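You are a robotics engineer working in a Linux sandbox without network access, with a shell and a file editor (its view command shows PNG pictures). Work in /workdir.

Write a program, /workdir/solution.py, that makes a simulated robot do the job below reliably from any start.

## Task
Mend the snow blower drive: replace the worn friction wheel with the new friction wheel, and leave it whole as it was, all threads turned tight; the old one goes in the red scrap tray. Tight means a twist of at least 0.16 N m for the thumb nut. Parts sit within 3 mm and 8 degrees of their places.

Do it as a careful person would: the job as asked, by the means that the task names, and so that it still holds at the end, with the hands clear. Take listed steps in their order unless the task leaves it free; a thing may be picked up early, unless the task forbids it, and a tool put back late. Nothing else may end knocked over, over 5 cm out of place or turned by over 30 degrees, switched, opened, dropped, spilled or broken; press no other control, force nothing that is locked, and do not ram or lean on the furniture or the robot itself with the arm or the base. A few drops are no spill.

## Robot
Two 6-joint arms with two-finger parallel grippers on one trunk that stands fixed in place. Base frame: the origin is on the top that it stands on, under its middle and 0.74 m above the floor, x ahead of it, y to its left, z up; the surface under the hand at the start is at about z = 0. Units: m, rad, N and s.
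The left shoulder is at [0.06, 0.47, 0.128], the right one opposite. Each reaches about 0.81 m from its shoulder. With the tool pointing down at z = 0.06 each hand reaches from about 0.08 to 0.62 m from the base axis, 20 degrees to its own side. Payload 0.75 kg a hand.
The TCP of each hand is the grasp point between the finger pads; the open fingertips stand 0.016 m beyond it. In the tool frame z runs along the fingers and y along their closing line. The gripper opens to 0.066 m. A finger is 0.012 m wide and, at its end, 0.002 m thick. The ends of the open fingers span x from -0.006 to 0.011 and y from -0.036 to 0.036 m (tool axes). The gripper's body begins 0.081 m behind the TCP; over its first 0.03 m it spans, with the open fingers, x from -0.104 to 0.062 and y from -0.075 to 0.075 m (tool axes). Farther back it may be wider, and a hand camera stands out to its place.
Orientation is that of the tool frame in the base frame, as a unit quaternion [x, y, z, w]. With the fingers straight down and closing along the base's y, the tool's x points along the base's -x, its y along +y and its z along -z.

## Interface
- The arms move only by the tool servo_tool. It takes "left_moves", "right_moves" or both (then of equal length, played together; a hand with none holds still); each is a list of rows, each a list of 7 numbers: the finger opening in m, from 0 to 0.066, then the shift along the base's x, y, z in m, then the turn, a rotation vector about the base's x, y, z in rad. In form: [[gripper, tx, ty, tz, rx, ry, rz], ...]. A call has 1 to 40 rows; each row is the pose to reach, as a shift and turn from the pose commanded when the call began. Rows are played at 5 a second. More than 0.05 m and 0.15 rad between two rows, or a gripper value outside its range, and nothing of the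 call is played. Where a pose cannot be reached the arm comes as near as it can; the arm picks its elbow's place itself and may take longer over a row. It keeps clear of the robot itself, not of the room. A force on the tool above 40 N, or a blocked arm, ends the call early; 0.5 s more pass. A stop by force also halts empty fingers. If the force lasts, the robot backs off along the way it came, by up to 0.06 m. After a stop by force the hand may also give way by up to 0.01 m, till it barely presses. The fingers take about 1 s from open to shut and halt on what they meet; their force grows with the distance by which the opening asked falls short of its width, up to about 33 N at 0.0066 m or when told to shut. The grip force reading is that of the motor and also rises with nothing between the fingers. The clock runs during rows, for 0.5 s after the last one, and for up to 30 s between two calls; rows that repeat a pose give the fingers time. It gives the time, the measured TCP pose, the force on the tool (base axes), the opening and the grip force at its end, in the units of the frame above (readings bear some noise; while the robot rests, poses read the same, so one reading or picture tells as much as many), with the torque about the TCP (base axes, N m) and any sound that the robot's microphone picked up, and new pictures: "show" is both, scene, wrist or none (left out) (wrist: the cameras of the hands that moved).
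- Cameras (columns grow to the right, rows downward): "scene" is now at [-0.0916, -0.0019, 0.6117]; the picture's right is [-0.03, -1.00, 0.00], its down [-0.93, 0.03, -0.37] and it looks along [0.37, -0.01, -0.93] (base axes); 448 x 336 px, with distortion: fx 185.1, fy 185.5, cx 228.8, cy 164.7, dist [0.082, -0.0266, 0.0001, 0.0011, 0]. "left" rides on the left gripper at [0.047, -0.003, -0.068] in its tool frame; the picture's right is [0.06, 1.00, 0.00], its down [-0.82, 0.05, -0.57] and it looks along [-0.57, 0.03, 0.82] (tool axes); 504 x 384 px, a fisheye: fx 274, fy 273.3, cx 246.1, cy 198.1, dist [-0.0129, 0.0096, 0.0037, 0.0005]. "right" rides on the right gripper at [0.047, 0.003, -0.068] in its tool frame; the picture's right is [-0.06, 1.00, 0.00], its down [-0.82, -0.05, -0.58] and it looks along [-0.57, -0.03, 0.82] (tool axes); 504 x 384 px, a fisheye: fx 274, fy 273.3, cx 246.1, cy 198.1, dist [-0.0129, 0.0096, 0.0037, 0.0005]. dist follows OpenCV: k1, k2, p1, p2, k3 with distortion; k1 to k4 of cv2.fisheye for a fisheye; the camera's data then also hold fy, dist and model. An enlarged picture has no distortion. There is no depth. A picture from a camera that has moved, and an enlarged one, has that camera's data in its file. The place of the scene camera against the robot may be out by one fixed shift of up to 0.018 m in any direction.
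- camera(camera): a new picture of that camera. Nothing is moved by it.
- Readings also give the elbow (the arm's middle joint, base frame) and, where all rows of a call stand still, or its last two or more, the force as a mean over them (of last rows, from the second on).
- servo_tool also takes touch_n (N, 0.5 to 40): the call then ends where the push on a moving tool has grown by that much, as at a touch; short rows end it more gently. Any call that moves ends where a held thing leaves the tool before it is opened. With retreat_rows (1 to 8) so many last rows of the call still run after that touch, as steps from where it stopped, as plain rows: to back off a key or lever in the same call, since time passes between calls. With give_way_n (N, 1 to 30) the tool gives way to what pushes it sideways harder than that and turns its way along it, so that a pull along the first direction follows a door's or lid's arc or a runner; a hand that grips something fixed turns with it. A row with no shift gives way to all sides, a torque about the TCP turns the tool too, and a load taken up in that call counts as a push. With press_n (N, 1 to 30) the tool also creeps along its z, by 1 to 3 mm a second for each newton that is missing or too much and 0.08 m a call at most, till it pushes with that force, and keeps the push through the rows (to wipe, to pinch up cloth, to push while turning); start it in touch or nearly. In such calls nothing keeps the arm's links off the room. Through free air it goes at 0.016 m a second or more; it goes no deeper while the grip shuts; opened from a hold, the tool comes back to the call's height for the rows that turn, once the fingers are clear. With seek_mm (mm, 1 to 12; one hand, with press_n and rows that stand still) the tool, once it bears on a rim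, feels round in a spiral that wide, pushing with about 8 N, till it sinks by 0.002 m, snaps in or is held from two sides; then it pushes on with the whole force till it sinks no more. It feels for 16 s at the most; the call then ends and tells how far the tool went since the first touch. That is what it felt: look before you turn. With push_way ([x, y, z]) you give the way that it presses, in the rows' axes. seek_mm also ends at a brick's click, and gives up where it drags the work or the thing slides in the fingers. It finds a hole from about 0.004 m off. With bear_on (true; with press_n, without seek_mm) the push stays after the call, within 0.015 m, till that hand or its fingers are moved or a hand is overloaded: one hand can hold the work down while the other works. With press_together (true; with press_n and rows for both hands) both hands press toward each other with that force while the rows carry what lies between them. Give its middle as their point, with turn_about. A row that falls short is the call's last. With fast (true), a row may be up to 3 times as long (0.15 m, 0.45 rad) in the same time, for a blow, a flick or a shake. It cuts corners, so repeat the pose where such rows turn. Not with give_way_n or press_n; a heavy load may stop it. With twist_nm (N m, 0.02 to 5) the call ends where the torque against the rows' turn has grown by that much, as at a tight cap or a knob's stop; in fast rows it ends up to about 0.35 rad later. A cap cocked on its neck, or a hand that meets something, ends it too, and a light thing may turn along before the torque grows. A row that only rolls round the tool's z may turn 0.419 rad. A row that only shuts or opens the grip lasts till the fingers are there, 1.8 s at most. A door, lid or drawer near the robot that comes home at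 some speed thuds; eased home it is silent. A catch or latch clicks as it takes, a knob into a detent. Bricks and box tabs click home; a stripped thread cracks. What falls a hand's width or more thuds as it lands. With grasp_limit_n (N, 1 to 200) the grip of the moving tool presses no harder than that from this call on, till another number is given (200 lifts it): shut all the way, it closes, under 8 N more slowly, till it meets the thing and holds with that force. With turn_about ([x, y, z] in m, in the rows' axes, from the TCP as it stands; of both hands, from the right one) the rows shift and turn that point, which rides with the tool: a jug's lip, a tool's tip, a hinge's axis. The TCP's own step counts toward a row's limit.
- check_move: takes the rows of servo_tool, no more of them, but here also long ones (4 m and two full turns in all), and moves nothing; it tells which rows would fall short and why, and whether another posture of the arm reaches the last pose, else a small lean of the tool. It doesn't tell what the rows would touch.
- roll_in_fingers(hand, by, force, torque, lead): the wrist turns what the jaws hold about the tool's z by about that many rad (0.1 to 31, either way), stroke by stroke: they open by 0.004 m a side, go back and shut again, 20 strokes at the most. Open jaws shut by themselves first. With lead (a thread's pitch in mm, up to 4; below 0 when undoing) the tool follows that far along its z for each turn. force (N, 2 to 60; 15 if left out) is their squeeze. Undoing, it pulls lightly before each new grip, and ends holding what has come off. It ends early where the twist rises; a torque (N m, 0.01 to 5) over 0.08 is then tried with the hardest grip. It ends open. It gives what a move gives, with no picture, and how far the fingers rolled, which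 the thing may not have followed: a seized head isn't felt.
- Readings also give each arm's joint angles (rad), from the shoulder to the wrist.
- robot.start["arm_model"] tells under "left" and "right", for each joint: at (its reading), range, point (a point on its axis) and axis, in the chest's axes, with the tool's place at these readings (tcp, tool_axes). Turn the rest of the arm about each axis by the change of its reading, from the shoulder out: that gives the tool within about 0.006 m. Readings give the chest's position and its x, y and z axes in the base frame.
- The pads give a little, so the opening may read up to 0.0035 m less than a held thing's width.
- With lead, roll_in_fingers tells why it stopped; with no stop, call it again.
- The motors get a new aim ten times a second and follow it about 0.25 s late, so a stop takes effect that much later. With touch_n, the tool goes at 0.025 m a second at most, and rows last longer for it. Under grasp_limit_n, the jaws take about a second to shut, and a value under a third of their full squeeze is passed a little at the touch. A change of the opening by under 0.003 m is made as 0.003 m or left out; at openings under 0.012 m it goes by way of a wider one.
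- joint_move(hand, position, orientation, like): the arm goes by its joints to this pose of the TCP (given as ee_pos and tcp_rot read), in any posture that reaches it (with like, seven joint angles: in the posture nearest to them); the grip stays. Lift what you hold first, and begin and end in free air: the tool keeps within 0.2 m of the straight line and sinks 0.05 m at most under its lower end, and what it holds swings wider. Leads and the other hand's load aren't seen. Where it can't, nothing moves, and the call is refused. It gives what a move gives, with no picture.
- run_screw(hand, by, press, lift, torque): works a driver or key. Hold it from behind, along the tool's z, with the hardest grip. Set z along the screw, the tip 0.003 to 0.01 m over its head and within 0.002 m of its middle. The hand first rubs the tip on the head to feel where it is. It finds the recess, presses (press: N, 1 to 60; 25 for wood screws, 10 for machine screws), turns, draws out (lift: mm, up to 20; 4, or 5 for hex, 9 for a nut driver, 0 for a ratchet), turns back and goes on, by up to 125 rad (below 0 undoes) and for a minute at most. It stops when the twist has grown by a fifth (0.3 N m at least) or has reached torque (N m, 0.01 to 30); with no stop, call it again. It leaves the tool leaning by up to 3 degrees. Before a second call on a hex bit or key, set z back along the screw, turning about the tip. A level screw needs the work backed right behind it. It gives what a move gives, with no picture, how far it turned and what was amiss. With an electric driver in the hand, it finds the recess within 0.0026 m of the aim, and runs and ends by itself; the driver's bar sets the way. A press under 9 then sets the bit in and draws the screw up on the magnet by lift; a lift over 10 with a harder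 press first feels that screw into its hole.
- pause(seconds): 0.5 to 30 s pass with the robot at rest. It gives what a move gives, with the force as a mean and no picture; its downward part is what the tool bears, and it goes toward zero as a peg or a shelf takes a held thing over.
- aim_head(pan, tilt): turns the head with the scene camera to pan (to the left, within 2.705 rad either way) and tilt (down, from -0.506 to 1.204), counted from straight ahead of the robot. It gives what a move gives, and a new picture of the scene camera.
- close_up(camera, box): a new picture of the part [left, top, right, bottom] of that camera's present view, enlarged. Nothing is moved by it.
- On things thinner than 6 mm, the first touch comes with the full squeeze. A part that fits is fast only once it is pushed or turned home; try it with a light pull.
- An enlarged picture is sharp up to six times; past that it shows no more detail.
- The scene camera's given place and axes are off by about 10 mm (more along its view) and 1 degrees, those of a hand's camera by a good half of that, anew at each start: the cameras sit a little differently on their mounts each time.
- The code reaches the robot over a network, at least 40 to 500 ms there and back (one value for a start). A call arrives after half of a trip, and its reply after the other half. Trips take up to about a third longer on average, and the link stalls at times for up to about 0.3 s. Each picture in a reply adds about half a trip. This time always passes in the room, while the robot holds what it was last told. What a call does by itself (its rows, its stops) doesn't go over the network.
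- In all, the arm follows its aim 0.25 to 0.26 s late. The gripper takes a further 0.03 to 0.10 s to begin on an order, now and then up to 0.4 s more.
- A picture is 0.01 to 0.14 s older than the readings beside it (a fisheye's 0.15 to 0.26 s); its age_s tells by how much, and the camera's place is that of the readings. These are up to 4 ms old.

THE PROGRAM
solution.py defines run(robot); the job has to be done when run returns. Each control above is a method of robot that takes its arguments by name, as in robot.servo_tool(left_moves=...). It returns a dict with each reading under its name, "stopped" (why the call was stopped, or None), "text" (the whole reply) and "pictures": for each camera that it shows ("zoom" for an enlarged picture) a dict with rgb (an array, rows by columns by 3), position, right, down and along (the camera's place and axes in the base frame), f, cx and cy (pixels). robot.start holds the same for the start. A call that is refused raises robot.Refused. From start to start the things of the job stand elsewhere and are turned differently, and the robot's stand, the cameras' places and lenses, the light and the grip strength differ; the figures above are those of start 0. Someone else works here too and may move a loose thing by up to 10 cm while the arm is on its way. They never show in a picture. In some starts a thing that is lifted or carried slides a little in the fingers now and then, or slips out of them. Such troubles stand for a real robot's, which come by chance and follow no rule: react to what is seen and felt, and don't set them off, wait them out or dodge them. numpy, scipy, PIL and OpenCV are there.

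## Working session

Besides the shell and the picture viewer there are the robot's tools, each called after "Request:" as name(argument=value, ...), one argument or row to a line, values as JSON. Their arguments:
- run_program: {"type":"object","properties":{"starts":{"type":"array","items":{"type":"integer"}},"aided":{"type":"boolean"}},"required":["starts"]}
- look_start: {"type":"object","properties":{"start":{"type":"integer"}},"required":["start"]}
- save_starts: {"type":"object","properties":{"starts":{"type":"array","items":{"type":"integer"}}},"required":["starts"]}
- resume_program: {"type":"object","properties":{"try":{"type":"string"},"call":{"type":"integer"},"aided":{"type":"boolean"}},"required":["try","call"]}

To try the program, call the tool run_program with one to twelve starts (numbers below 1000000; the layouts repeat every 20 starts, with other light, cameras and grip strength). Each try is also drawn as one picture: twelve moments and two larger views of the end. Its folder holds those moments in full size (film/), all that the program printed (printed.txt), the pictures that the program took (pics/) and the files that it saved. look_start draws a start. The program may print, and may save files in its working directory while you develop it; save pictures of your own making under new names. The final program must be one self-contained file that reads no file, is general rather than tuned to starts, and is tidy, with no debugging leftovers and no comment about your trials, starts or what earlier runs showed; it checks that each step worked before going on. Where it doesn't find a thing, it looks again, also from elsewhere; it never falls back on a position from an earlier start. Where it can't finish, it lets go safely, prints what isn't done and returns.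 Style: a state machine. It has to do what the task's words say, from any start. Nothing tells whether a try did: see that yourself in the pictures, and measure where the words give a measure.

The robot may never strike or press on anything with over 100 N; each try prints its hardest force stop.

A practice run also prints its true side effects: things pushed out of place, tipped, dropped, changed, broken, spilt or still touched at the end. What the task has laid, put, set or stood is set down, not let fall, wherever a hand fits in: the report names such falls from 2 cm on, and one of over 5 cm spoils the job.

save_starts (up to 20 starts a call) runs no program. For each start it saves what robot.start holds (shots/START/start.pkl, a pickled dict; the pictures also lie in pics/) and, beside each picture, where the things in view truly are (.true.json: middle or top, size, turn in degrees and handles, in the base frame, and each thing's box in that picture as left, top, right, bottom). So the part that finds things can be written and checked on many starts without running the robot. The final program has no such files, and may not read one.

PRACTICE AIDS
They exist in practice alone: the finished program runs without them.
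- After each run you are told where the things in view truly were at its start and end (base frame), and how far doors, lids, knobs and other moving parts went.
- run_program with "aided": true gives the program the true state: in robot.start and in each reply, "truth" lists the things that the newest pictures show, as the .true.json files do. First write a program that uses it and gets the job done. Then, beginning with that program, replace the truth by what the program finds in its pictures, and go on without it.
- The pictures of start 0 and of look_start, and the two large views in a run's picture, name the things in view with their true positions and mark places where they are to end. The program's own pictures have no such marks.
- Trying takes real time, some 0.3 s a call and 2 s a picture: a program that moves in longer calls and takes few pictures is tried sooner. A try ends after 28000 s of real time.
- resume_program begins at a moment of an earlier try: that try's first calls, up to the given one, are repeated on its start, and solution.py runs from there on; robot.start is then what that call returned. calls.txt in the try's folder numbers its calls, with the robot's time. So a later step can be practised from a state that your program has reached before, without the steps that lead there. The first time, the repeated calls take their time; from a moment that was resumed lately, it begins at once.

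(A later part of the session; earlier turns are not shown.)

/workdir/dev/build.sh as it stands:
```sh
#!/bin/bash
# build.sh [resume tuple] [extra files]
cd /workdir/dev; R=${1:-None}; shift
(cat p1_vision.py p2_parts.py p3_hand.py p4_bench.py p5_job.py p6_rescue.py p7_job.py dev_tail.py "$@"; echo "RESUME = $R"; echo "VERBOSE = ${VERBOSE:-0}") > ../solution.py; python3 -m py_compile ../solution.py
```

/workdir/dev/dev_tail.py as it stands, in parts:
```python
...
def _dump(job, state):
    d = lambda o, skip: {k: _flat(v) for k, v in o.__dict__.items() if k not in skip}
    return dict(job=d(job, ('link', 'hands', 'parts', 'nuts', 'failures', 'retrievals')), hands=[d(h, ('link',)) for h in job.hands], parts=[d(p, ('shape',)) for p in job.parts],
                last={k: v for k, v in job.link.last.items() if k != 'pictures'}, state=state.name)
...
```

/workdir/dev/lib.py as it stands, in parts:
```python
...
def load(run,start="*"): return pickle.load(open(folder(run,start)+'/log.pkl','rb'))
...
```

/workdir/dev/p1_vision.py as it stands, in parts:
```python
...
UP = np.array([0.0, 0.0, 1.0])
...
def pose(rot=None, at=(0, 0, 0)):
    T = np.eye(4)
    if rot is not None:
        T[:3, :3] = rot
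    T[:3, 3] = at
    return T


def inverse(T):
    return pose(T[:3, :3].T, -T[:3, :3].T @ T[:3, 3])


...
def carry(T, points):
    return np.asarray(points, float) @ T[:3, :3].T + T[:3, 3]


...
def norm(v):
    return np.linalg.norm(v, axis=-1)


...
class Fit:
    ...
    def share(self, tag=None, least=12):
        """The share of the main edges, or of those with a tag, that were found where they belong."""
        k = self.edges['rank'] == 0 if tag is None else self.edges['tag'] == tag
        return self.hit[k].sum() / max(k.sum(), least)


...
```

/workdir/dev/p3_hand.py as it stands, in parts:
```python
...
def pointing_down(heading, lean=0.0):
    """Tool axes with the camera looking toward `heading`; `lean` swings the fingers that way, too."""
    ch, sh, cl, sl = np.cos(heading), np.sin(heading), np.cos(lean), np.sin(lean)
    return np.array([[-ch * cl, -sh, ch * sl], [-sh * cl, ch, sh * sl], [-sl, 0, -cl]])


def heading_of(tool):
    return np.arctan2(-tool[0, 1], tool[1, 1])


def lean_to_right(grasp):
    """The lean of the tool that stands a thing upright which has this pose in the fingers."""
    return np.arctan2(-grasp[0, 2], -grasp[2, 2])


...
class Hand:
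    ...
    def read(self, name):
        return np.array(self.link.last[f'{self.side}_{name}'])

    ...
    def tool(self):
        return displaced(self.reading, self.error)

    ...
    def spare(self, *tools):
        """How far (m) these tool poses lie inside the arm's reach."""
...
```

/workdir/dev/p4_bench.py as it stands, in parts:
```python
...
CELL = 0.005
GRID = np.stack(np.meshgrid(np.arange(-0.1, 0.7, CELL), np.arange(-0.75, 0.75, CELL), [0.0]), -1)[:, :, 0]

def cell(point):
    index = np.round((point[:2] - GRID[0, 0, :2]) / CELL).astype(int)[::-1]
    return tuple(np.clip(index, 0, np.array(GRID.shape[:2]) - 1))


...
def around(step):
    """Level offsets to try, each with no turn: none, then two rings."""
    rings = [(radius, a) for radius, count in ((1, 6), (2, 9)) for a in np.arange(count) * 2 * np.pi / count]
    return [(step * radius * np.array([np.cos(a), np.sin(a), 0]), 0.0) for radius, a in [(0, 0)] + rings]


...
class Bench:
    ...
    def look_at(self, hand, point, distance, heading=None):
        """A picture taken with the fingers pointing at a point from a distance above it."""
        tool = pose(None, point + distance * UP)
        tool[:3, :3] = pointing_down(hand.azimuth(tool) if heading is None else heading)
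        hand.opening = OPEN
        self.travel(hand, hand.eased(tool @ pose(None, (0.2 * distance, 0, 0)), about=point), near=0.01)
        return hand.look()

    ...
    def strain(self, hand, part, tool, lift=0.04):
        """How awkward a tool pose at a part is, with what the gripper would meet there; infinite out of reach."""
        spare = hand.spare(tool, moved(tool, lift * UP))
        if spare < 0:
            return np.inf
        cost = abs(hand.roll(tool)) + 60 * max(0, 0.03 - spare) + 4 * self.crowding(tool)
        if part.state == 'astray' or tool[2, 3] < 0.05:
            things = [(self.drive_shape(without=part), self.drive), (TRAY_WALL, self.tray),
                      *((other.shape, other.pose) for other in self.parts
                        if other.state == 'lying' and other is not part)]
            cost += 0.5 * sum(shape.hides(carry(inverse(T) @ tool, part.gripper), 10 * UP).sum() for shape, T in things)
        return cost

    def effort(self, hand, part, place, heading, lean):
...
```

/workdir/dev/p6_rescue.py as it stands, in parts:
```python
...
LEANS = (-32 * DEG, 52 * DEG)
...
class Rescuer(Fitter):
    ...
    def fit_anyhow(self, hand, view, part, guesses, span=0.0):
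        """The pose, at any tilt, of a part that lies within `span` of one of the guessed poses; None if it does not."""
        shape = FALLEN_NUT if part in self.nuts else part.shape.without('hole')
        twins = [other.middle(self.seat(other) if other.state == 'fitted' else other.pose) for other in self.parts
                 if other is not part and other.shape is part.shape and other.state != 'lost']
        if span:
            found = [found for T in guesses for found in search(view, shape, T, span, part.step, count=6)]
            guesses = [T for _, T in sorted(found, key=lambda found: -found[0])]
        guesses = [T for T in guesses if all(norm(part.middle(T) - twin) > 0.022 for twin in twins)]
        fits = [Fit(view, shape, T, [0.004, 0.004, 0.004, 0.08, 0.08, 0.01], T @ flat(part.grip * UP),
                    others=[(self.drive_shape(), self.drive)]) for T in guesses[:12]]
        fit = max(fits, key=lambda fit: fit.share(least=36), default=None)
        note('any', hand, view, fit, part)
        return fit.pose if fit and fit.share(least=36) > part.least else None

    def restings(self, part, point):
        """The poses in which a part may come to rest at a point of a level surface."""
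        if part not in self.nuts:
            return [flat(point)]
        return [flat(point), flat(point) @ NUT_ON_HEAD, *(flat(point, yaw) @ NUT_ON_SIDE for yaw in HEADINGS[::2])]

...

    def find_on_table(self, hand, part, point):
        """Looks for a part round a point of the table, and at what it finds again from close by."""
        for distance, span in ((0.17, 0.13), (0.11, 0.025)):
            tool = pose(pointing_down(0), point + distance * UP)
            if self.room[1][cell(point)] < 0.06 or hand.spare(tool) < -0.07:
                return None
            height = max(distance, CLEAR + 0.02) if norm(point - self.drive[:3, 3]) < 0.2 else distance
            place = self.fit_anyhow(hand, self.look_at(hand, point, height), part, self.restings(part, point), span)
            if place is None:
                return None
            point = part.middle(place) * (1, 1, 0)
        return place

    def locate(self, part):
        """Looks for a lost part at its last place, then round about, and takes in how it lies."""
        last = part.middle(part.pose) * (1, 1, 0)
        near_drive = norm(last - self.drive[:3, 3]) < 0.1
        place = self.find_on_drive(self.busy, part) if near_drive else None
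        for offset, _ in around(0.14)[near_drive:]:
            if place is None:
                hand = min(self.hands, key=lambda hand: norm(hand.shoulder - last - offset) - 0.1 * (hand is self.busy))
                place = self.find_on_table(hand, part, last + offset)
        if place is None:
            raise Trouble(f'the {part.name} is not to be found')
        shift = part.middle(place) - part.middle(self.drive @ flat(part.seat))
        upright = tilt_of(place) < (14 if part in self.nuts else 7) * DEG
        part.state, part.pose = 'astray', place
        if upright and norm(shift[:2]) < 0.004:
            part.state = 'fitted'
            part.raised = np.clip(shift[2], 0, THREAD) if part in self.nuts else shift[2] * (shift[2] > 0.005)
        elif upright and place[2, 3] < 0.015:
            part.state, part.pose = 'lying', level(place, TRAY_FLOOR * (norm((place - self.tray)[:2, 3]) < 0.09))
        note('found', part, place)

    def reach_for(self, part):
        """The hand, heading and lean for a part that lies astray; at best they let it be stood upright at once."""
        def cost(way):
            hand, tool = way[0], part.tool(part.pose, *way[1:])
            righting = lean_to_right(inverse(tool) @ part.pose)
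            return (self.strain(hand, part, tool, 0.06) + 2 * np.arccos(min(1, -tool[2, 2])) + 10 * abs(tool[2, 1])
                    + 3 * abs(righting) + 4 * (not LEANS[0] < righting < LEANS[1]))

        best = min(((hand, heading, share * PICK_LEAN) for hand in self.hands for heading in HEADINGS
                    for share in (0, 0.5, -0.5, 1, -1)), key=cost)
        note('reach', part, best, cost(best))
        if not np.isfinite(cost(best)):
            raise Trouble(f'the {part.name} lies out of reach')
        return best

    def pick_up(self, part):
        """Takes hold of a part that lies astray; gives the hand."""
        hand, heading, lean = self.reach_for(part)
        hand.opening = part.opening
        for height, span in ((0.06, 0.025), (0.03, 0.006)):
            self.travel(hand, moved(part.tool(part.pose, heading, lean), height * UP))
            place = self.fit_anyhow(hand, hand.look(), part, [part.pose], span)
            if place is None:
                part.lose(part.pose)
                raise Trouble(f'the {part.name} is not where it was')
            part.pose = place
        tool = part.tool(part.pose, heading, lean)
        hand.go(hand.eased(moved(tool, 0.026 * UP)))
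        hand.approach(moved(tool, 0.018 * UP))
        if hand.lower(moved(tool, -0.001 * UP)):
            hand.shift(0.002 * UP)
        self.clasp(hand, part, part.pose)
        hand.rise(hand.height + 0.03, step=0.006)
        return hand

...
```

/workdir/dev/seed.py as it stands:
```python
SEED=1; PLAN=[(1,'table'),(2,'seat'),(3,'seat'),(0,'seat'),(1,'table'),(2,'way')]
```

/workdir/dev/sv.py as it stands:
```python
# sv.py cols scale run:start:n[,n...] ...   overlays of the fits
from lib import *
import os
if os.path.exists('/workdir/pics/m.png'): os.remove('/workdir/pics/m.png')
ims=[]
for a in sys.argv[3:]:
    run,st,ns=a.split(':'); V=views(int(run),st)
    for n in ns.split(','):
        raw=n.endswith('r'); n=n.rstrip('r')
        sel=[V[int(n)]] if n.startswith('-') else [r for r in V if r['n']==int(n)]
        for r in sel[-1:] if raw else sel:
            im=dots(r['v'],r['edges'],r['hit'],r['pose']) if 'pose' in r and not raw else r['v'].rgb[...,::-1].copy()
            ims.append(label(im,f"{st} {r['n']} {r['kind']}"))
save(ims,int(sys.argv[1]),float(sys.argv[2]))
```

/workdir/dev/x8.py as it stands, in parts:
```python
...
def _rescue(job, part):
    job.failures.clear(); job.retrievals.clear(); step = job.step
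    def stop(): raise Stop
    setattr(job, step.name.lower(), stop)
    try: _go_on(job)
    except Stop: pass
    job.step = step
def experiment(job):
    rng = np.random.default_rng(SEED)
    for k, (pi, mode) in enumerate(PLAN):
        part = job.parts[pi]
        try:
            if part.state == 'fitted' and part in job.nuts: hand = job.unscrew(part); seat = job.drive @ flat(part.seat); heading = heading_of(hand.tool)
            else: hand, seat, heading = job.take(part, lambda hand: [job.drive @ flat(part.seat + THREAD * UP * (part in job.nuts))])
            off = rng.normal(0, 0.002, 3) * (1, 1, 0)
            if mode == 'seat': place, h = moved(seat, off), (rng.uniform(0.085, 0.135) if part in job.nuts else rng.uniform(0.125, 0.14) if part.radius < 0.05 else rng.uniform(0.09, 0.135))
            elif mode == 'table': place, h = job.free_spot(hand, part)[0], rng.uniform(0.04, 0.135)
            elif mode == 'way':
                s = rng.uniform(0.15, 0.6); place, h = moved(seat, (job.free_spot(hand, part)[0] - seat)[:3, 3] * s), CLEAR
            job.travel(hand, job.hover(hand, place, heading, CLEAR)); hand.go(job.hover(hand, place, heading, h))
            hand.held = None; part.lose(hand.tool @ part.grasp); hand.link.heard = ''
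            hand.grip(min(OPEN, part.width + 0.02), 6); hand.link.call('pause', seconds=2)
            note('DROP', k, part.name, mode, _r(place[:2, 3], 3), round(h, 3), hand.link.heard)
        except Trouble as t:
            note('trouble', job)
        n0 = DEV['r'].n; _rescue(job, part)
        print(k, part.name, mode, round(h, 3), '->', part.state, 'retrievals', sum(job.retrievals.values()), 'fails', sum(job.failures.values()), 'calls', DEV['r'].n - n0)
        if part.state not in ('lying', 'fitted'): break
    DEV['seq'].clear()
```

```bash
cd /workdir/dev; sed -i 's/for k, v in o.__dict__.items() if k not in skip}/for k, v in o.__dict__.items() if k not in skip and not callable(v)}/' dev_tail.py; ./build.sh "(24,4,492)" x8.py seed.py
```

```text
(no output)
```

Request:
resume_program(
  try="024_start4",
  call=492,
  aided=true,
)

```text
start 4: the program crashed; ended at 1029 s after 22 calls; force stops 0; side effects: none; picture: runs/029_start4/film.png
truly, at the start (base frame, m): new friction wheel middle [0.192, -0.284, 0.012], turned -155.0 degrees; clamp plate middle [0.24, 0.0, 0.061], turned -90.0 degrees; thumb nut middle [0.29, 0.0, 0.073], turned -90.0 degrees; thumb nut middle [0.215, 0.043, 0.073], turned -90.0 degrees; thumb nut middle [0.215, -0.043, 0.073], turned -90.0 degrees; ball bearing middle [0.24, 0.0, 0.111], turned -90.0 degrees; worn friction wheel middle [0.24, 0.0, 0.062], turned -90.0 degrees; scrap top [0.23, 0.27, 0.004], turned -90.0 degrees; leaflet middle [0.463, 0.149, 0.133], turned -88.0 degrees; red scrap tray middle [0.23, 0.27, 0.013], turned -90.0 degrees
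truly, at the end (base frame, m): new friction wheel middle [0.24, -0.001, 0.062], turned -91.0 degrees; clamp plate middle [0.24, -0.001, 0.061], turned -91.0 degrees; thumb nut middle [0.244, -0.162, 0.014], turned -31.0 degrees; thumb nut middle [0.291, 0.487, 0.017], turned -26.0 degrees; thumb nut middle [0.306, -0.215, 0.017], turned -120.0 degrees; ball bearing middle [0.336, -0.142, 0.006], turned -141.0 degrees; worn friction wheel middle [0.231, 0.271, 0.016], turned -119.0 degrees; scrap top [0.23, 0.27, 0.004], turned -90.0 degrees; red scrap tray middle [0.23, 0.27, 0.013], turned -90.0 degrees; leaflet middle [0.463, 0.149, 0.133], turned -88.0 degrees
513:RECOVER 514:SEARCH wall 16
Traceback (most recent call last):
  File "solution.py", line 1942, in run
    if 'experiment' in globals(): experiment(job)
                                  ~~~~~~~~~~^^^^^
  File "solution.py", line 1981, in experiment
    n0 = DEV['r'].n; _rescue(job, part)
                     ~~~~~~~^^^^^^^^^^^
  File "solution.py", line 1960, in _rescue
    try: _go_on(job)
         ~~~~~~^^^^^
  File "solution.py", line 1953, in _go_on
    job.recover = first; job.run()
                         ~~~~~~~^^
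  File "solution.py", line 1715, in run
    state = getattr(self, state.name.lower())()
  File "solution.py", line 1825, in search
    self.locate(next(part for part in self.parts if part.state == 'lost'))
    ~~~~~~~~~~~^^^^^^^^^^^^^^^^^^^^^^^^^^^^^^^^^^^^^^^^^^^^^^^^^^^^^^^^^^^
  File "solution.py", line 1591, in locate
    for offset, _ in around(0.14)[near_drive:]:
                     ~~~~~~~~~~~~^^^^^^^^^^^^^
TypeError: slice indices must be integers or None or have an __index__ method
```

```bash
cd /workdir/runs/029_start4; grep -E "DROP|any|found|reach|aside|trouble|clasp|release|confirm" notes.txt | cut -c1-230 | head -70
```

```text
504 clasp thumb nut [250.8,-170.8,36.2] F[0.2,-1.1,6.1] T[-0.06,0.03,0.0] w25.3   [([0.252, -0.171, 0.017], -179.0, 0)]
513 DROP 0 thumb nut table [0.24,-0.17] 0.13 thud
```

```bash
cd /workdir/dev; python3 - <<'E'
f='p6_rescue.py'; s=open(f).read()
s=s.replace("around(0.14)[near_drive:]","around(0.14)[1 if near_drive else 0:]"); open(f,'w').write(s)
E
./build.sh "(24,4,492)" x8.py seed.py; cat > n.sh <<'E'
#!/bin/bash
d=$(ls -d /workdir/runs/* | tail -1); [ -n "$1" ] && d=$(ls -d /workdir/runs/$1); echo $d
grep -E "${2:-DROP|any|found|reach|aside|trouble [a-z]|clasp|confirm}" $d/notes.txt | sed -E 's/F\[.*T\[[^]]*\]//; s/thumb nut/nut/; s/ (foot|post|nut|bearing):/ /g' | cut -c1-${3:-200}
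E
chmod +x n.sh
```

```text
(no output)
```

Request:
resume_program(
  try="024_start4",
  call=492,
  aided=true,
)

```text
start 4: the program ran to its end; ended at 1921 s after 454 calls; force stops 0; side effects: none; picture: runs/030_start4/film.png
truly, at the start (base frame, m): new friction wheel middle [0.192, -0.284, 0.012], turned -155.0 degrees; clamp plate middle [0.24, 0.0, 0.061], turned -90.0 degrees; thumb nut middle [0.29, 0.0, 0.073], turned -90.0 degrees; thumb nut middle [0.215, 0.043, 0.073], turned -90.0 degrees; thumb nut middle [0.215, -0.043, 0.073], turned -90.0 degrees; ball bearing middle [0.24, 0.0, 0.111], turned -90.0 degrees; worn friction wheel middle [0.24, 0.0, 0.062], turned -90.0 degrees; scrap top [0.23, 0.27, 0.004], turned -90.0 degrees; leaflet middle [0.463, 0.149, 0.133], turned -88.0 degrees; red scrap tray middle [0.23, 0.27, 0.013], turned -90.0 degrees
truly, at the end (base frame, m): new friction wheel middle [0.24, -0.001, 0.062], turned -91.0 degrees; clamp plate middle [0.24, -0.001, 0.061], turned -91.0 degrees; thumb nut middle [0.466, -0.076, 0.013], turned 39.0 degrees; thumb nut middle [0.298, 0.48, 0.017], turned 153.0 degrees; thumb nut middle [0.191, -0.177, 0.017], turned 74.0 degrees; ball bearing middle [0.365, 0.517, 0.006], turned 22.0 degrees; worn friction wheel middle [0.231, 0.271, 0.016], turned -119.0 degrees; scrap top [0.23, 0.27, 0.004], turned -90.0 degrees; red scrap tray middle [0.23, 0.27, 0.013], turned -90.0 degrees; leaflet middle [0.463, 0.149, 0.133], turned -88.0 degrees
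0 thumb nut table 0.13 -> lying retrievals 2 fails 0 calls 78
1 thumb nut seat 0.105 -> lying retrievals 2 fails 0 calls 74
2 thumb nut seat 0.112 -> lying retrievals 1 fails 0 calls 41
3 bearing seat 0.132 -> lying retrievals 1 fails 0 calls 44
While trying to find a lost part: the thumb nut is not to be found.
    880 locate:1596 < search:1825 < run:1715 F[-4.6,-1.0,-1.3] T[-0.02,-0.03,-0.01] w65.9  
While trying to find a lost part: the thumb nut is not to be found.
    910 locate:1596 < search:1825 < run:1715 F[-4.1,-1.1,-1.7] T[0.02,0.01,-0.03] w65.9  
While trying to find a lost part: the thumb nut is not to be found.
    940 locate:1596 < search:1825 < run:1715 F[-3.9,-1.8,-0.9] T[0.02,-0.01,-0.04] w65.9  
Not done: screw the thumb nuts on tight; put the bearing on; push the bearing home; check the whole.
4 thumb nut table 0.065 -> lost retrievals 0 fails 3 calls 98
wall 472
```

```bash
cd /workdir/dev; ./n.sh | head -70
```

```text
/workdir/runs/030_start4
505 clasp nut [249.6,-171.6,32.3]  w25.3   [([0.251, -0.171, 0.017], -179.0, 0)]
514 DROP 0 nut table [0.24,-0.17] 0.13 thud
518 any r 0.98 0.92 1.00 0.95 x[-2.2,1.3,0.8,-5.6,5.3,0.0] n81 mid[224.1,-152.9,16.2] tilt82 dir126 [([0.231, -0.16, 0.012], -131.0, 77)]
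520 any r 1.00 1.00 1.00 1.00 x[-1.7,-2.2,0.9,10.3,-3.5,0.0] n70 mid[224.4,-151.6,15.8] tilt73 dir129 [([0.231, -0.16, 0.012], -131.0, 77)]
520 found nut astray [224.4,-151.6,15.8] tilt 73 raised 0.0 [([0.231, -0.16, 0.012], -131.0, 77)]
522 reach nut right hd 130 lean -15 cost 8.7
526 any r 0.96 1.00 1.00 0.92 x[-1.2,2.0,1.3,1.1,0.1,0.0] n70 mid[227.1,-150.2,17.4] tilt73 dir128 [([0.231, -0.16, 0.012], -131.0, 77)]
529 any r 0.84 0.92 1.00 0.71 x[-0.4,-0.1,-0.2,0.4,-0.2,0.0] n69 mid[226.8,-151.0,17.7] tilt73 dir128 [([0.231, -0.16, 0.012], -131.0, 77)]
537 clasp nut [225.1,-149.4,23.9]  w25.6   [([0.231, -0.16, 0.012], -131.0, 77)]
538 aside nut [240.0,-170.0,14.0] hd 20 lean -18 cost 1.1
553 any r 0.97 0.92 1.00 0.95 x[-0.5,1.6,-0.7,-8.4,-5.1,0.0] n71 mid[243.8,-178.6,14.2] tilt71 dir9 [([0.234, -0.18, 0.012], 147.0, 78)]
555 any r 0.99 0.92 1.00 0.97 x[-2.9,-2.5,-0.7,6.5,4.5,-0.0] n81 mid[242.6,-179.3,16.6] tilt81 dir13 [([0.234, -0.18, 0.012], 147.0, 78)]
555 found nut astray [242.6,-179.3,16.6] tilt 81 raised 0.0 [([0.234, -0.18, 0.012], 147.0, 78)]
557 reach nut right hd 10 lean -30 cost 4.4
560 any r 0.99 0.92 1.00 0.97 x[3.1,0.0,-0.3,0.4,-4.0,-0.0] n68 mid[242.1,-182.6,13.5] tilt77 dir13 [([0.234, -0.18, 0.012], 147.0, 78)]
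562 any r 0.82 0.92 0.95 0.69 x[0.6,1.1,0.6,-0.9,0.3,-0.0] n68 mid[241.9,-181.9,13.1] tilt77 dir14 [([0.234, -0.18, 0.012], 147.0, 78)]
569 clasp nut [247.9,-180.7,18.7]  w25.3   [([0.235, -0.181, 0.012], 148.0, 78)]
570 aside nut [240.0,-170.0,26.0] hd 90 lean 48 cost 0.9
588 any r 0.93 0.42 1.00 1.00 x[2.5,2.4,-3.0,-3.5,0.9,-0.0] n61 mid[253.1,-168.1,23.0] tilt4 dir75 [([0.253, -0.169, 0.017], -105.0, 0)]
590 any r 0.92 0.33 1.00 1.00 x[0.3,2.9,-2.9,-3.5,1.5,0.0] n61 mid[252.7,-168.6,23.1] tilt4 dir67 [([0.253, -0.169, 0.017], -105.0, 0)]
590 found nut lying [252.7,-168.6,23.1] tilt 4 raised 0.0 [([0.253, -0.169, 0.017], -105.0, 0)]
605 clasp nut [290.4,486.0,35.1]  w25.6   [([0.291, 0.487, 0.017], -26.0, 0)]
618 DROP 1 nut seat [0.214,0.044] 0.105 
622 any l 0.25 0.16 0.50 x[-1.7,2.0,0.1,-0.1,-1.3,-0.0] n52 mid[210.8,45.0,102.1] tilt1 dir175 [([0.239, 0.041, 0.07], -68.0, 90)]
622 any l 0.97 0.92 0.95 1.00 x[1.7,0.0,-1.2,-5.4,-1.6,0.0] n71 mid[246.0,46.1,72.0] tilt75 dir26 [([0.239, 0.041, 0.07], -68.0, 90)]
622 found nut astray [246.0,46.1,72.0] tilt 75 raised 0.0 [([0.239, 0.041, 0.07], -68.0, 90)]
623 reach nut left hd 30 lean -30 cost 9.0
627 any l 0.97 0.92 0.90 1.00 x[3.4,0.4,-2.4,2.4,6.9,0.0] n70 mid[246.6,42.4,68.1] tilt82 dir23 [([0.239, 0.041, 0.07], -68.0, 90)]
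629 any l 0.94 0.92 0.80 1.00 x[-0.4,0.6,0.3,0.2,1.8,0.0] n69 mid[246.0,42.4,68.5] tilt84 dir23 [([0.239, 0.041, 0.07], -68.0, 90)]
637 clasp nut [251.5,45.6,80.5]  w25.3   [([0.239, 0.041, 0.07], -68.0, 90)]
638 aside nut [290.0,485.0,14.0] hd 30 lean -23 cost 0.7
655 any l 0.97 0.17 1.00 0.95 x[-0.8,-0.7,0.9,3.2,4.7,-0.0] n71 mid[283.6,491.7,14.9] tilt81 dir37 [([0.278, 0.485, 0.012], -72.0, 78)]
657 any l 0.99 0.17 1.00 0.97 x[-1.7,-0.2,1.0,3.2,4.5,-0.0] n72 mid[283.4,491.2,15.8] tilt81 dir37 [([0.278, 0.485, 0.012], -72.0, 78)]
657 found nut astray [283.4,491.2,15.8] tilt 81 raised 0.0 [([0.278, 0.485, 0.012], -72.0, 78)]
659 reach nut left hd 40 lean -30 cost 4.2
662 any l 0.97 0.92 1.00 0.95 x[-0.1,1.1,0.4,-0.9,-4.1,-0.0] n70 mid[285.0,488.9,16.0] tilt77 dir38 [([0.278, 0.485, 0.012], -72.0, 78)]
664 any l 0.84 0.92 1.00 0.69 x[-0.2,0.6,1.0,-0.3,-0.5,-0.0] n68 mid[284.8,489.4,16.4] tilt76 dir38 [([0.278, 0.485, 0.012], -72.0, 78)]
670 clasp nut [289.5,491.6,22.3]  w25.3   [([0.279, 0.484, 0.012], -71.0, 78)]
671 aside nut [295.0,485.0,26.0] hd -60 lean 46 cost 1.8
688 any l 0.97 0.58 1.00 1.00 x[2.9,0.3,-2.1,0.6,3.5,0.0] n61 mid[295.9,480.9,23.9] tilt4 dir-10 [([0.298, 0.48, 0.017], 153.0, 0)]
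690 any l 0.97 0.58 1.00 1.00 x[0.8,0.0,-0.5,2.1,2.6,0.0] n61 mid[295.9,480.3,25.5] tilt3 dir-39 [([0.298, 0.48, 0.017], 153.0, 0)]
690 found nut lying [295.9,480.3,25.5] tilt 3 raised 0.0 [([0.298, 0.48, 0.017], 153.0, 0)]
708 clasp nut [305.5,-216.6,35.2]  w25.3   [([0.307, -0.217, 0.017], -121.0, 0)]
718 DROP 2 nut seat [0.215,-0.043] 0.112 
722 any r 0.25 0.16 0.50 x[-0.5,-2.2,0.0,0.4,-1.1,-0.0] n52 mid[213.9,-45.8,102.0] tilt1 dir-161 [([0.239, -0.048, 0.068], -73.0, 77)]
722 any r 0.96 0.92 0.95 0.97 x[0.4,0.6,1.3,-0.9,-7.4,-0.0] n70 mid[248.1,-47.5,73.8] tilt69 dir1 [([0.239, -0.048, 0.068], -73.0, 77)]
722 found nut astray [248.1,-47.5,73.8] tilt 69 raised 0.0 [([0.239, -0.048, 0.068], -73.0, 77)]
723 reach nut right hd 10 lean -30 cost 6.7
727 any r 0.86 0.92 0.77 0.86 x[5.0,-0.1,-2.5,-2.2,4.4,-0.0] n69 mid[246.8,-51.1,68.3] tilt73 dir3 [([0.239, -0.048, 0.068], -73.0, 77)]
729 any r 0.97 1.00 0.90 1.00 x[2.7,-1.4,-0.6,-0.4,2.9,0.0] n69 mid[246.5,-50.4,65.5] tilt76 dir4 [([0.239, -0.048, 0.068], -73.0, 77)]
737 clasp nut [252.2,-52.3,79.1]  w25.3   [([0.239, -0.051, 0.068], -68.0, 77)]
738 aside nut [185.0,-185.0,26.0] hd 110 lean 46 cost 1.2
755 any r 0.97 0.58 1.00 1.00 x[1.3,2.5,-3.2,-3.3,2.3,-0.0] n61 mid[191.9,-175.7,22.8] tilt4 dir56 [([0.191, -0.177, 0.017], 74.0, 0)]
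757 any r 0.88 0.00 1.00 1.00 x[0.2,2.7,-2.0,0.0,-0.0,-0.0] n59 mid[191.4,-176.4,24.0] tilt0 dir-123 [([0.191, -0.177, 0.017], 74.0, 0)]
757 found nut lying [191.4,-176.4,24.0] tilt 0 raised 0.0 [([0.191, -0.177, 0.017], 74.0, 0)]
772 clasp bearing [335.1,-140.0,15.7]  w39.0   [([0.336, -0.141, 0.006], -141.0, 0)]
780 DROP 3 bearing seat [0.237,-0.0] 0.132 
784 any r 1.00 1.00 x[1.4,1.3,6.0,-2.3,8.7,-0.0] n50 mid[239.8,1.6,118.0] tilt9 dir16 [([0.241, 0.0, 0.119], -88.0, 11)]
784 found bearing astray [239.8,1.6,118.0] tilt 9 raised 0.0 [([0.241, 0.0, 0.119], -88.0, 11)]
785 reach bearing left hd -60 lean -0 cost 2.0
792 any l 1.00 1.00 x[0.3,-0.5,1.6,-2.1,1.6,0.0] n50 mid[239.4,0.2,119.5] tilt11 dir25 [([0.241, 0.0, 0.119], -88.0, 11)]
794 any l 1.00 1.00 x[-0.4,-0.3,0.7,-1.2,0.8,0.0] n50 mid[239.1,-0.1,120.4] tilt12 dir28 [([0.241, 0.0, 0.119], -88.0, 11)]
802 clasp bearing [241.5,0.5,128.9]  w39.0   [([0.241, 0.0, 0.119], -88.0, 11)]
803 aside bearing [365.0,515.0,7.0] hd 50 lean 1 cost 0.7
819 any l 1.00 1.00 x[-1.8,0.3,0.6,1.9,0.8,-0.0] n50 mid[362.2,517.8,7.6] tilt2 dir-67 [([0.365, 0.517, 0.006], 22.0, 0)]
821 any l 1.00 1.00 x[-2.0,0.3,0.9,0.9,1.0,-0.0] n50 mid[362.3,517.0,7.9] tilt1 dir-41 [([0.365, 0.517, 0.006], 22.0, 0)]
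821 found bearing lying [362.3,517.0,7.9] tilt 1 raised 0.0 [([0.365, 0.517, 0.006], 22.0, 0)]
839 clasp nut [252.6,-170.0,32.9]  w25.3   [([0.254, -0.17, 0.017], -106.0, 0)]
848 DROP 4 nut table [0.335,-0.14] 0.065 
```

```bash
cd /workdir/dev; ./n.sh | awk '$1>848 && $1<882' | cut -c1-190; python3 sv.py 3 0.8 30:4:852,856,858,860 2>&1 | tail -1; cat room.py | head -30; ls ../runs/030_start4 | head -20
```

```text
854 any r 0.44 0.75 0.17 0.53 x[-1.7,2.2,-0.4,0.2,1.2,0.0] n70 mid[459.4,-85.8,15.5] tilt78 dir-80 [([0.466, -0.076, 0.013], 39.0, 82)]
856 any r 0.99 1.00 1.00 0.97 x[1.0,-2.2,2.0,7.7,4.9,0.0] n70 mid[468.1,-82.0,13.5] tilt81 dir-48 [([0.466, -0.076, 0.013], 39.0, 82)]
858 any r 0.00  x[0.0,0.0,0.0,0.0,0.0,0.0] n0 mid[249.8,20.7,13.9] tilt76 dir-120 [([0.191, -0.177, 0.017], 74.0, 0)]
860 any r 0.29 0.33 0.13 0.46 x[1.0,0.7,1.1,-3.6,0.6,-0.0] n70 mid[177.5,-39.8,13.2] tilt77 dir-96 [([0.191, -0.177, 0.017], 74.0, 0)]
862 any r 0.54 0.00 0.96 0.37 x[0.6,-2.7,-3.4,0.3,-1.5,0.0] n71 mid[187.1,-170.5,9.4] tilt178 dir-11 [([0.191, -0.177, 0.017], 74.0, 0)]
864 any r 0.00 0.00 0.00 0.00 x[0.0,0.0,0.0,0.0,0.0,0.0] n37 mid[524.7,-310.9,6.0] tilt180 dir0 [([0.466, -0.076, 0.013], 39.0, 82)]
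869 any l 0.53 0.55 0.50 x[2.4,-1.0,-0.9,-1.3,0.9,0.0] n43 mid[144.4,186.9,25.1] tilt2 dir55 [([0.298, 0.48, 0.017], 153.0, 0)]
875 any r 0.00 0.00 0.00 0.00 x[0.0,0.0,0.0,0.0,0.0,0.0] n25 mid[-48.7,-196.3,13.9] tilt76 dir-20 [([0.191, -0.177, 0.017], 74.0, 0)]
878 any r 0.00 0.00 0.00 0.00 x[0.0,0.0,0.0,0.0,0.0,0.0] n30 mid[395.4,-322.3,13.9] tilt76 dir-80 [([0.191, -0.177, 0.017], 74.0, 0)]
880 any r 0.27 0.08 0.00 0.42 x[0.1,0.1,0.8,0.3,0.1,0.0] n45 mid[609.8,-394.7,14.0] tilt77 dir-100 [([0.466, -0.076, 0.013], 39.0, 82)]
880 trouble the nut is not to be found
from lib import *
ims=[]
for a in sys.argv[1:]:
    run,st,n=a.split(':'); f=folder(int(run),st)
    S=pickle.load(open(f'{f}/state_{n}.pkl','rb')); j=Job(Fake(S['last']|{'arm_model':shot(0)[0]['arm_model']})) if 'arm_model' not in S['last'] else Job(Fake(S['last']))
    j.room,j.drive,j.tray=S['job']['room'],S['job']['drive'],S['job']['tray']
    sc=[o for _,_,o in load(int(run),st) if 'scene' in o.get('pictures',{})][-1]['pictures']['scene']; v=View(sc); v.place=moved(v.place,S['job']['scene_shift'])
    uv=v.project(GRID).astype(np.float32); top=cv2.remap(v.rgb[...,::-1].copy(),uv[...,0],uv[...,1],cv2.INTER_LINEAR)
    low,tall=j.room; im=top.copy(); nut=j.nuts[0]
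    ok=(low>nut.radius+0.035)&(tall>0.125)&(norm(GRID-j.drive[:3,3])>0.17)
    im[ok]=im[ok]*0.6+np.array([0,100,0]); im[tall==0]=im[tall==0]*0.5+np.array([0,0,120])
    for h,col in zip(j.hands,((255,0,0),(255,0,255))):
        reach=np.zeros(low.shape,np.uint8)
        for i in range(0,low.shape[0],2):
            for k in range(0,low.shape[1],2):
                t=nut.tool(flat(GRID[i,k]),0); reach[i:i+2,k:k+2]=h.spare(t,moved(t,CLEAR*UP))>0.04
        cv2.drawContours(im,cv2.findContours(reach,cv2.RETR_LIST,cv2.CHAIN_APPROX_NONE)[0],-1,col,1)
    ims.append(label(cv2.resize(np.ascontiguousarray(im.transpose(1,0,2)[::-1,::-1]),None,fx=2,fy=2),a)); ims.append(cv2.resize(v.rgb[...,::-1],(600,450))[:320])
save(ims,2,1.2)
calls.txt
film
film.png
log.pkl
notes.txt
pics
printed.txt
solution.py
state_514.pkl
state_515.pkl
state_520.pkl
state_522.pkl
state_549.pkl
state_551.pkl
state_555.pkl
state_557.pkl
state_583.pkl
state_585.pkl
state_590.pkl
state_592.pkl
```

View /workdir/pics/m.png

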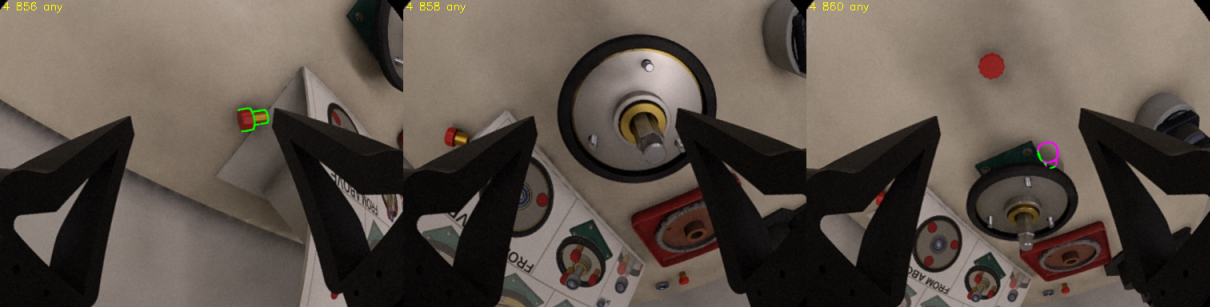

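```bash
cd /workdir/dev; python3 - <<'E'
def sub(f, a, b):
    s=open(f).read(); assert s.count(a)==1,(f,a,s.count(a)); open(f,'w').write(s.replace(a,b))
f='p6_rescue.py'
s=open(f).read(); a=s.index("    def find_on_table"); b=s.index("    def locate")
open(f,'w').write(s[:a]+'''    def find_on_table(self, part, point):
        """Looks for a part round a point of the table, if a hand can safely get over it."""
        hand = min(self.hands, key=lambda hand: norm(hand.shoulder - point) - 0.1 * (hand is self.busy))
        if self.room[1][cell(point)] < 0.08 or hand.spare(pose(pointing_down(0), point + 0.17 * UP)) < -0.07:
            return None
        place = self.fit_anyhow(hand, self.look_at(hand, point, 0.17), part, self.restings(part, point), 0.19)
        return place if place is not None and self.room[1][cell(place[:3, 3])] > 0 else None

'''+s[b:])
sub(f,'''                hand = min(self.hands, key=lambda hand: norm(hand.shoulder - last - offset) - 0.1 * (hand is self.busy))
                place = self.find_on_table(hand, part, last + offset)''','''                place = self.find_on_table(part, last + offset)''')
sub(f,"around(0.14)","around(0.16)")
sub(f,"fit.share(least=36) > part.least else","fit.share(least=36) > part.least + span / 2 else")
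f='p4_bench.py'
sub(f,'''def cell(point):
    index = np.round((point[:2] - GRID[0, 0, :2]) / CELL).astype(int)[::-1]
    return tuple(np.clip(index, 0, np.array(GRID.shape[:2]) - 1))''','''def cell(points):
    index = np.round((points[..., :2] - GRID[0, 0, :2]) / CELL).astype(int)[..., ::-1]
    return tuple(np.clip(index, 0, np.array(GRID.shape[:2]) - 1).T)''')
sub(f,'''for shape, T in things)
''','''for shape, T in things)
            cost += 0.2 * np.clip(1 - self.room[1][cell(carry(tool, part.gripper))] / 0.02, 0, 1).sum()
''')
E
python3 room.py 30:4:514; ./build.sh "(30,4,849)" x9.py 2>/dev/null; grep -n "state" ../runs/030_start4/notes.txt | awk '$1 ~ /:8[4-5]/' 
```

```text
159:848 state === RECOVER t=1656 wall=297
160:851 state === SEARCH t=1661 wall=299Traceback (most recent call last):
  File "/workdir/dev/room.py", line 7, in <module>
    sc=[o for _,_,o in load(int(run),st) if 'scene' in o.get('pictures',{})][-1]['pictures']['scene']; v=View(sc); v.place=moved(v.place,S['job']['scene_shift'])
       ~~~~~~~~~~~~~~~~~~~~~~~~~~~~~~~~~~~~~~~~~~~~~~~~~~~~~~~~~~~~~~~~~~~~~^^^^
IndexError: list index out of range
```

View /workdir/pics/m.png

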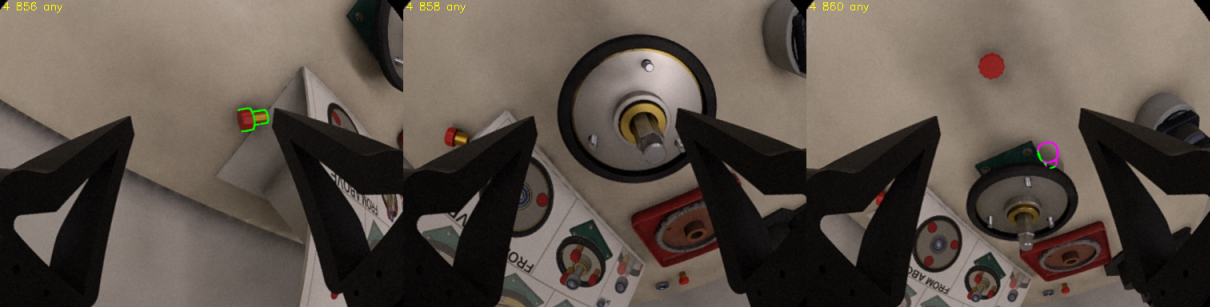

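```bash
cd /workdir/dev; python3 room.py 24:4:492; python3 -c "
from lib import *
S=pickle.load(open('/workdir/runs/024_start4/state_492.pkl','rb')); print(S['job']['room'][1][cell(np.array([0.468,-0.082,0]))])"
```

```text
0.03
```

View /workdir/pics/m.png

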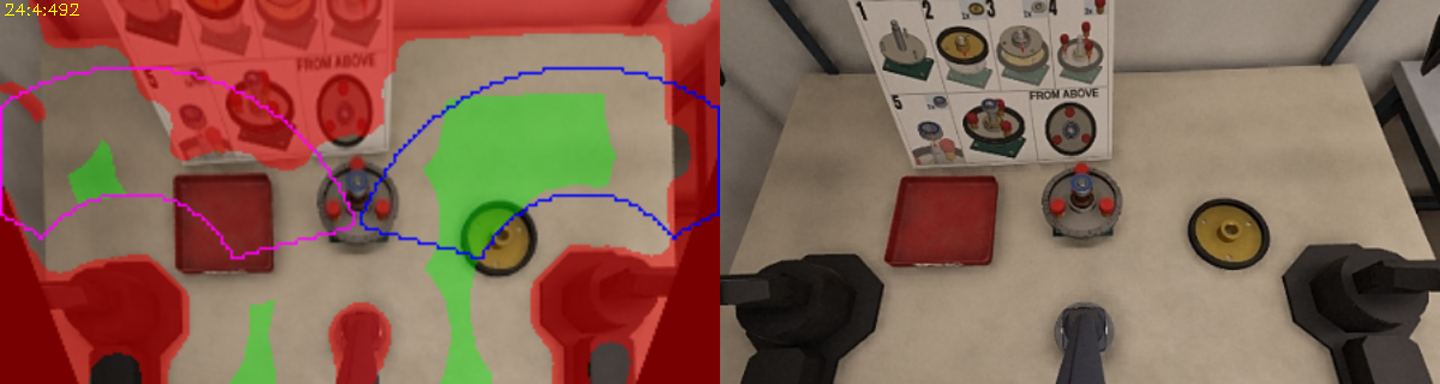

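```bash
cd /workdir/dev; sed -i 's|part.gripper))\] / 0.02, 0, 1)|part.gripper))] / 0.035, 0, 1)|' p4_bench.py
python3 - <<'E'
f='x8.py'; s=open(f).read()
s=s.replace("    for k, (pi, mode) in enumerate(PLAN):","    if any(p.state in ('lost', 'astray') for p in job.parts): _rescue(job, None)\n    for k, (pi, mode) in enumerate(PLAN):"); open(f,'w').write(s)
E
echo "SEED=2; PLAN=[(3,'way'),(0,'way'),(2,'table'),(3,'seat'),(1,'way'),(0,'table'),(2,'seat'),(1,'seat')]" > seed.py; ./build.sh "(30,4,848)" x8.py seed.py
```

```text
(no output)
```

Request:
resume_program(
  try="030_start4",
  call=848,
  aided=true,
)

```text
start 4: the program ran to its end; ended at 1700 s after 23 calls; force stops 0; side effects: none; picture: runs/031_start4/film.png
truly, at the start (base frame, m): new friction wheel middle [0.192, -0.284, 0.012], turned -155.0 degrees; clamp plate middle [0.24, 0.0, 0.061], turned -90.0 degrees; thumb nut middle [0.29, 0.0, 0.073], turned -90.0 degrees; thumb nut middle [0.215, 0.043, 0.073], turned -90.0 degrees; thumb nut middle [0.215, -0.043, 0.073], turned -90.0 degrees; ball bearing middle [0.24, 0.0, 0.111], turned -90.0 degrees; worn friction wheel middle [0.24, 0.0, 0.062], turned -90.0 degrees; scrap top [0.23, 0.27, 0.004], turned -90.0 degrees; leaflet middle [0.463, 0.149, 0.133], turned -88.0 degrees; red scrap tray middle [0.23, 0.27, 0.013], turned -90.0 degrees
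truly, at the end (base frame, m): new friction wheel middle [0.24, -0.001, 0.062], turned -91.0 degrees; clamp plate middle [0.24, -0.001, 0.061], turned -91.0 degrees; thumb nut middle [0.466, -0.076, 0.013], turned 39.0 degrees; thumb nut middle [0.298, 0.48, 0.017], turned 153.0 degrees; thumb nut middle [0.267, -0.045, 0.07], turned 128.0 degrees; ball bearing middle [0.365, 0.517, 0.006], turned 22.0 degrees; worn friction wheel middle [0.231, 0.271, 0.016], turned -119.0 degrees; scrap top [0.23, 0.27, 0.004], turned -90.0 degrees; leaflet middle [0.463, 0.149, 0.133], turned -88.0 degrees; red scrap tray middle [0.23, 0.27, 0.013], turned -90.0 degrees
0 thumb nut way 0.135 -> lost retrievals 0 fails 0 calls 0
wall 18
```

```bash
cd /workdir/dev; ./n.sh "" "DROP|found|reach|aside|trouble [a-z]|confirm" | head -70
```

```text
/workdir/runs/031_start4
871 DROP 0 nut way [0.237,-0.062] 0.135 
```

```bash
cd /workdir/dev; sed -i 's/job.retrievals.clear(); step = job.step/job.retrievals.clear(); step = job.step = State.SCREW_NUTS/' x8.py; ./build.sh "(30,4,848)" x8.py seed.py
```

```text
(no output)
```

Request:
resume_program(
  try="030_start4",
  call=848,
  aided=true,
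)

```text
start 4: the program ran to its end; ended at 2100 s after 155 calls; force stops 0; side effects: none; picture: runs/032_start4/film.png
truly, at the start (base frame, m): new friction wheel middle [0.192, -0.284, 0.012], turned -155.0 degrees; clamp plate middle [0.24, 0.0, 0.061], turned -90.0 degrees; thumb nut middle [0.29, 0.0, 0.073], turned -90.0 degrees; thumb nut middle [0.215, 0.043, 0.073], turned -90.0 degrees; thumb nut middle [0.215, -0.043, 0.073], turned -90.0 degrees; ball bearing middle [0.24, 0.0, 0.111], turned -90.0 degrees; worn friction wheel middle [0.24, 0.0, 0.062], turned -90.0 degrees; scrap top [0.23, 0.27, 0.004], turned -90.0 degrees; leaflet middle [0.463, 0.149, 0.133], turned -88.0 degrees; red scrap tray middle [0.23, 0.27, 0.013], turned -90.0 degrees
truly, at the end (base frame, m): new friction wheel middle [0.24, -0.001, 0.062], turned -91.0 degrees; clamp plate middle [0.24, -0.001, 0.061], turned -91.0 degrees; thumb nut middle [0.483, -0.063, 0.013], turned 43.0 degrees; thumb nut middle [0.298, 0.48, 0.017], turned 153.0 degrees; thumb nut middle [0.263, -0.045, 0.07], turned 132.0 degrees; ball bearing middle [0.365, 0.517, 0.006], turned 22.0 degrees; worn friction wheel middle [0.231, 0.271, 0.016], turned -119.0 degrees; scrap top [0.23, 0.27, 0.004], turned -90.0 degrees; red scrap tray middle [0.23, 0.27, 0.013], turned -90.0 degrees; leaflet middle [0.463, 0.149, 0.133], turned -88.0 degrees
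While trying to pick up a fallen part: the fingers did not close on the thumb nut.
    879 clasp:1214 < pick_up:1633 < retrieve:1828 < run:1710 F[-1.6,-0.4,-0.5] T[0.0,-0.07,-0.06] w43.2  
While trying to find a lost part: the thumb nut is not to be found.
    897 locate:1591 < search:1820 < run:1710 F[-3.4,-0.1,0.1] T[0.01,-0.01,0.04] w65.9  
While trying to find a lost part: the thumb nut is not to be found.
    912 locate:1591 < search:1820 < run:1710 F[-3.3,-0.2,-0.4] T[-0.02,-0.01,0.03] w65.9  
While trying to find a lost part: the thumb nut is not to be found.
    927 locate:1591 < search:1820 < run:1710 F[-3.9,0.0,-1.3] T[-0.02,0.03,0.02] w65.9  
Not done: screw the thumb nuts on tight; put the bearing on; push the bearing home; check the whole.
While trying to find a lost part: the thumb nut is not to be found.
    967 locate:1591 < search:1820 < run:1710 F[-3.2,-0.8,-0.1] T[0.03,0.01,0.02] w65.9  
While trying to find a lost part: the thumb nut is not to be found.
    982 locate:1591 < search:1820 < run:1710 F[-2.0,-0.5,-0.2] T[-0.02,0.06,-0.02] w65.9  
While trying to find a lost part: the thumb nut is not to be found.
    997 locate:1591 < search:1820 < run:1710 F[-2.8,-0.7,-0.4] T[-0.04,-0.01,0.03] w65.9  
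Not done: screw the thumb nuts on tight; put the bearing on; push the bearing home; check the whole.
0 thumb nut way 0.135 -> lost retrievals 0 fails 3 calls 50
wall 328
```

```bash
cd /workdir/dev; ./n.sh "" "DROP|found|reach|aside|trouble [a-z]|confirm" | head -70
```

```text
/workdir/runs/032_start4
854 found nut astray [470.2,-77.1,12.1] tilt 83 raised 0.0 [([0.466, -0.076, 0.013], 39.0, 82)]
855 reach nut right hd -140 lean 15 cost 17.3
879 trouble the fingers did not close on the nut
897 trouble the nut is not to be found
912 trouble the nut is not to be found
927 trouble the nut is not to be found
953 DROP 0 nut way [0.237,-0.062] 0.135 
967 trouble the nut is not to be found
982 trouble the nut is not to be found
997 trouble the nut is not to be found
```

```bash
cd /workdir/dev; awk '$1>=855 && $1<=886' ../runs/032_start4/notes.txt | cut -c1-200; python3 sv.py 4 0.7 32:4:$(grep -E "^8[5-9][0-9] any" ../runs/032_start4/notes.txt | cut -d' ' -f1 | head -4 | paste -sd,)
```

```text
855 state === RETRIEVE t=1674 wall=12
855 reach thumb nut right hd -140 lean 15 cost 17.3
860 any r 0.97 foot:0.83 nut:0.97 post:1.00 x[3.2,-1.7,-4.7,2.5,1.3,-0.0] n63 mid[462.5,-81.4,8.3] tilt84 dir-46 [([0.466, -0.076, 0.013], 39.0, 82)]
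863 any r 0.98 nut:0.97 post:0.58 x[1.3,-0.9,-4.8,-0.3,1.6,-0.0] n41 mid[463.5,-82.0,6.5] tilt86 dir-45 [([0.467, -0.077, 0.013], 40.0, 90)]
875 lower [0.1,-0.2] [11.7,1.0,-1.1,-0.3]  F[0.2,1.1,1.1] T[0.08,0.02,0.03] w42.6 row 5 (right hand): TOUCH 
876 lower [0.0,-0.3] [11.8,1.1,-1.3,0.0]  F[-1.7,0.3,0.4] T[-0.03,-0.07,-0.01] w42.9 row 4 (right hand): TOUCH 
878 clasp thumb nut [465.0,-89.9,22.4] F[2.3,0.5,-0.6] T[0.01,0.0,0.07] w0.0   [([0.483, -0.063, 0.013], 43.0, 90)]
879 trouble the fingers did not close on the thumb nut
879 trouble [('new frict', [0.24, -0.001, 0.062], 0), ('clamp pla', [0.24, -0.001, 0.061], 0), ('thumb nut', [0.483, -0.063, 0.013], 90), ('thumb nut', [0.298, 0.48, 0.017], 0), ('thumb nut', [0.191, 
879 state === RECOVER t=1715 wall=28
880 state === SEARCH t=1716 wall=28
886 any r 0.46 foot:0.25 nut:0.48 post:0.50 x[-0.7,0.2,-0.3,1.0,-1.4,-0.0] n70 mid[413.0,9.3,14.6] tilt75 dir-41 [([0.483, -0.063, 0.013], 43.0, 90)]
```

View /workdir/pics/m.png

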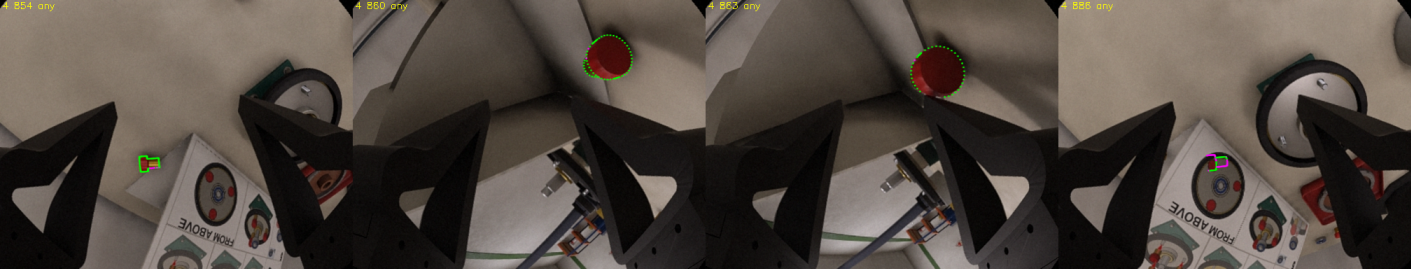

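```bash
cd /workdir/dev; python3 - <<'E'
def sub(f, a, b):
    s=open(f).read(); assert s.count(a)==1,(f,a,s.count(a)); open(f,'w').write(s.replace(a,b))
f='p6_rescue.py'
sub(f,'''            righting = lean_to_right(inverse(tool) @ part.pose)
            return (self.strain(hand, part, tool, 0.06) + 2 * np.arccos(min(1, -tool[2, 2])) + 10 * abs(tool[2, 1])
                    + 3 * abs(righting) + 4 * (not LEANS[0] < righting < LEANS[1]))
''','''            lean, righting = lean_to_right(inverse(tool)), lean_to_right(inverse(tool) @ part.pose)
            if abs(tool[2, 1]) > 0.2 or not LEANS[0] < lean < LEANS[1]:
                return np.inf
            return (self.strain(hand, part, tool, 0.06) + 2 * abs(lean) + 10 * abs(tool[2, 1])
                    + 3 * abs(righting) + 4 * (not LEANS[0] < righting < LEANS[1]))
''')
sub(f,"(0, 0.5, -0.5, 1, -1)","(0, 0.5, -0.5, 1, -1, -1.5)")
sub(f,'''        hand, heading, lean = self.reach_for(part)
''','''        hand, heading, lean = self.reach_for(part)
        heading = heading_of(part.tool(part.pose, heading, lean))
''')
E
./build.sh "(30,4,848)" x8.py seed.py
```

```text
(no output)
```

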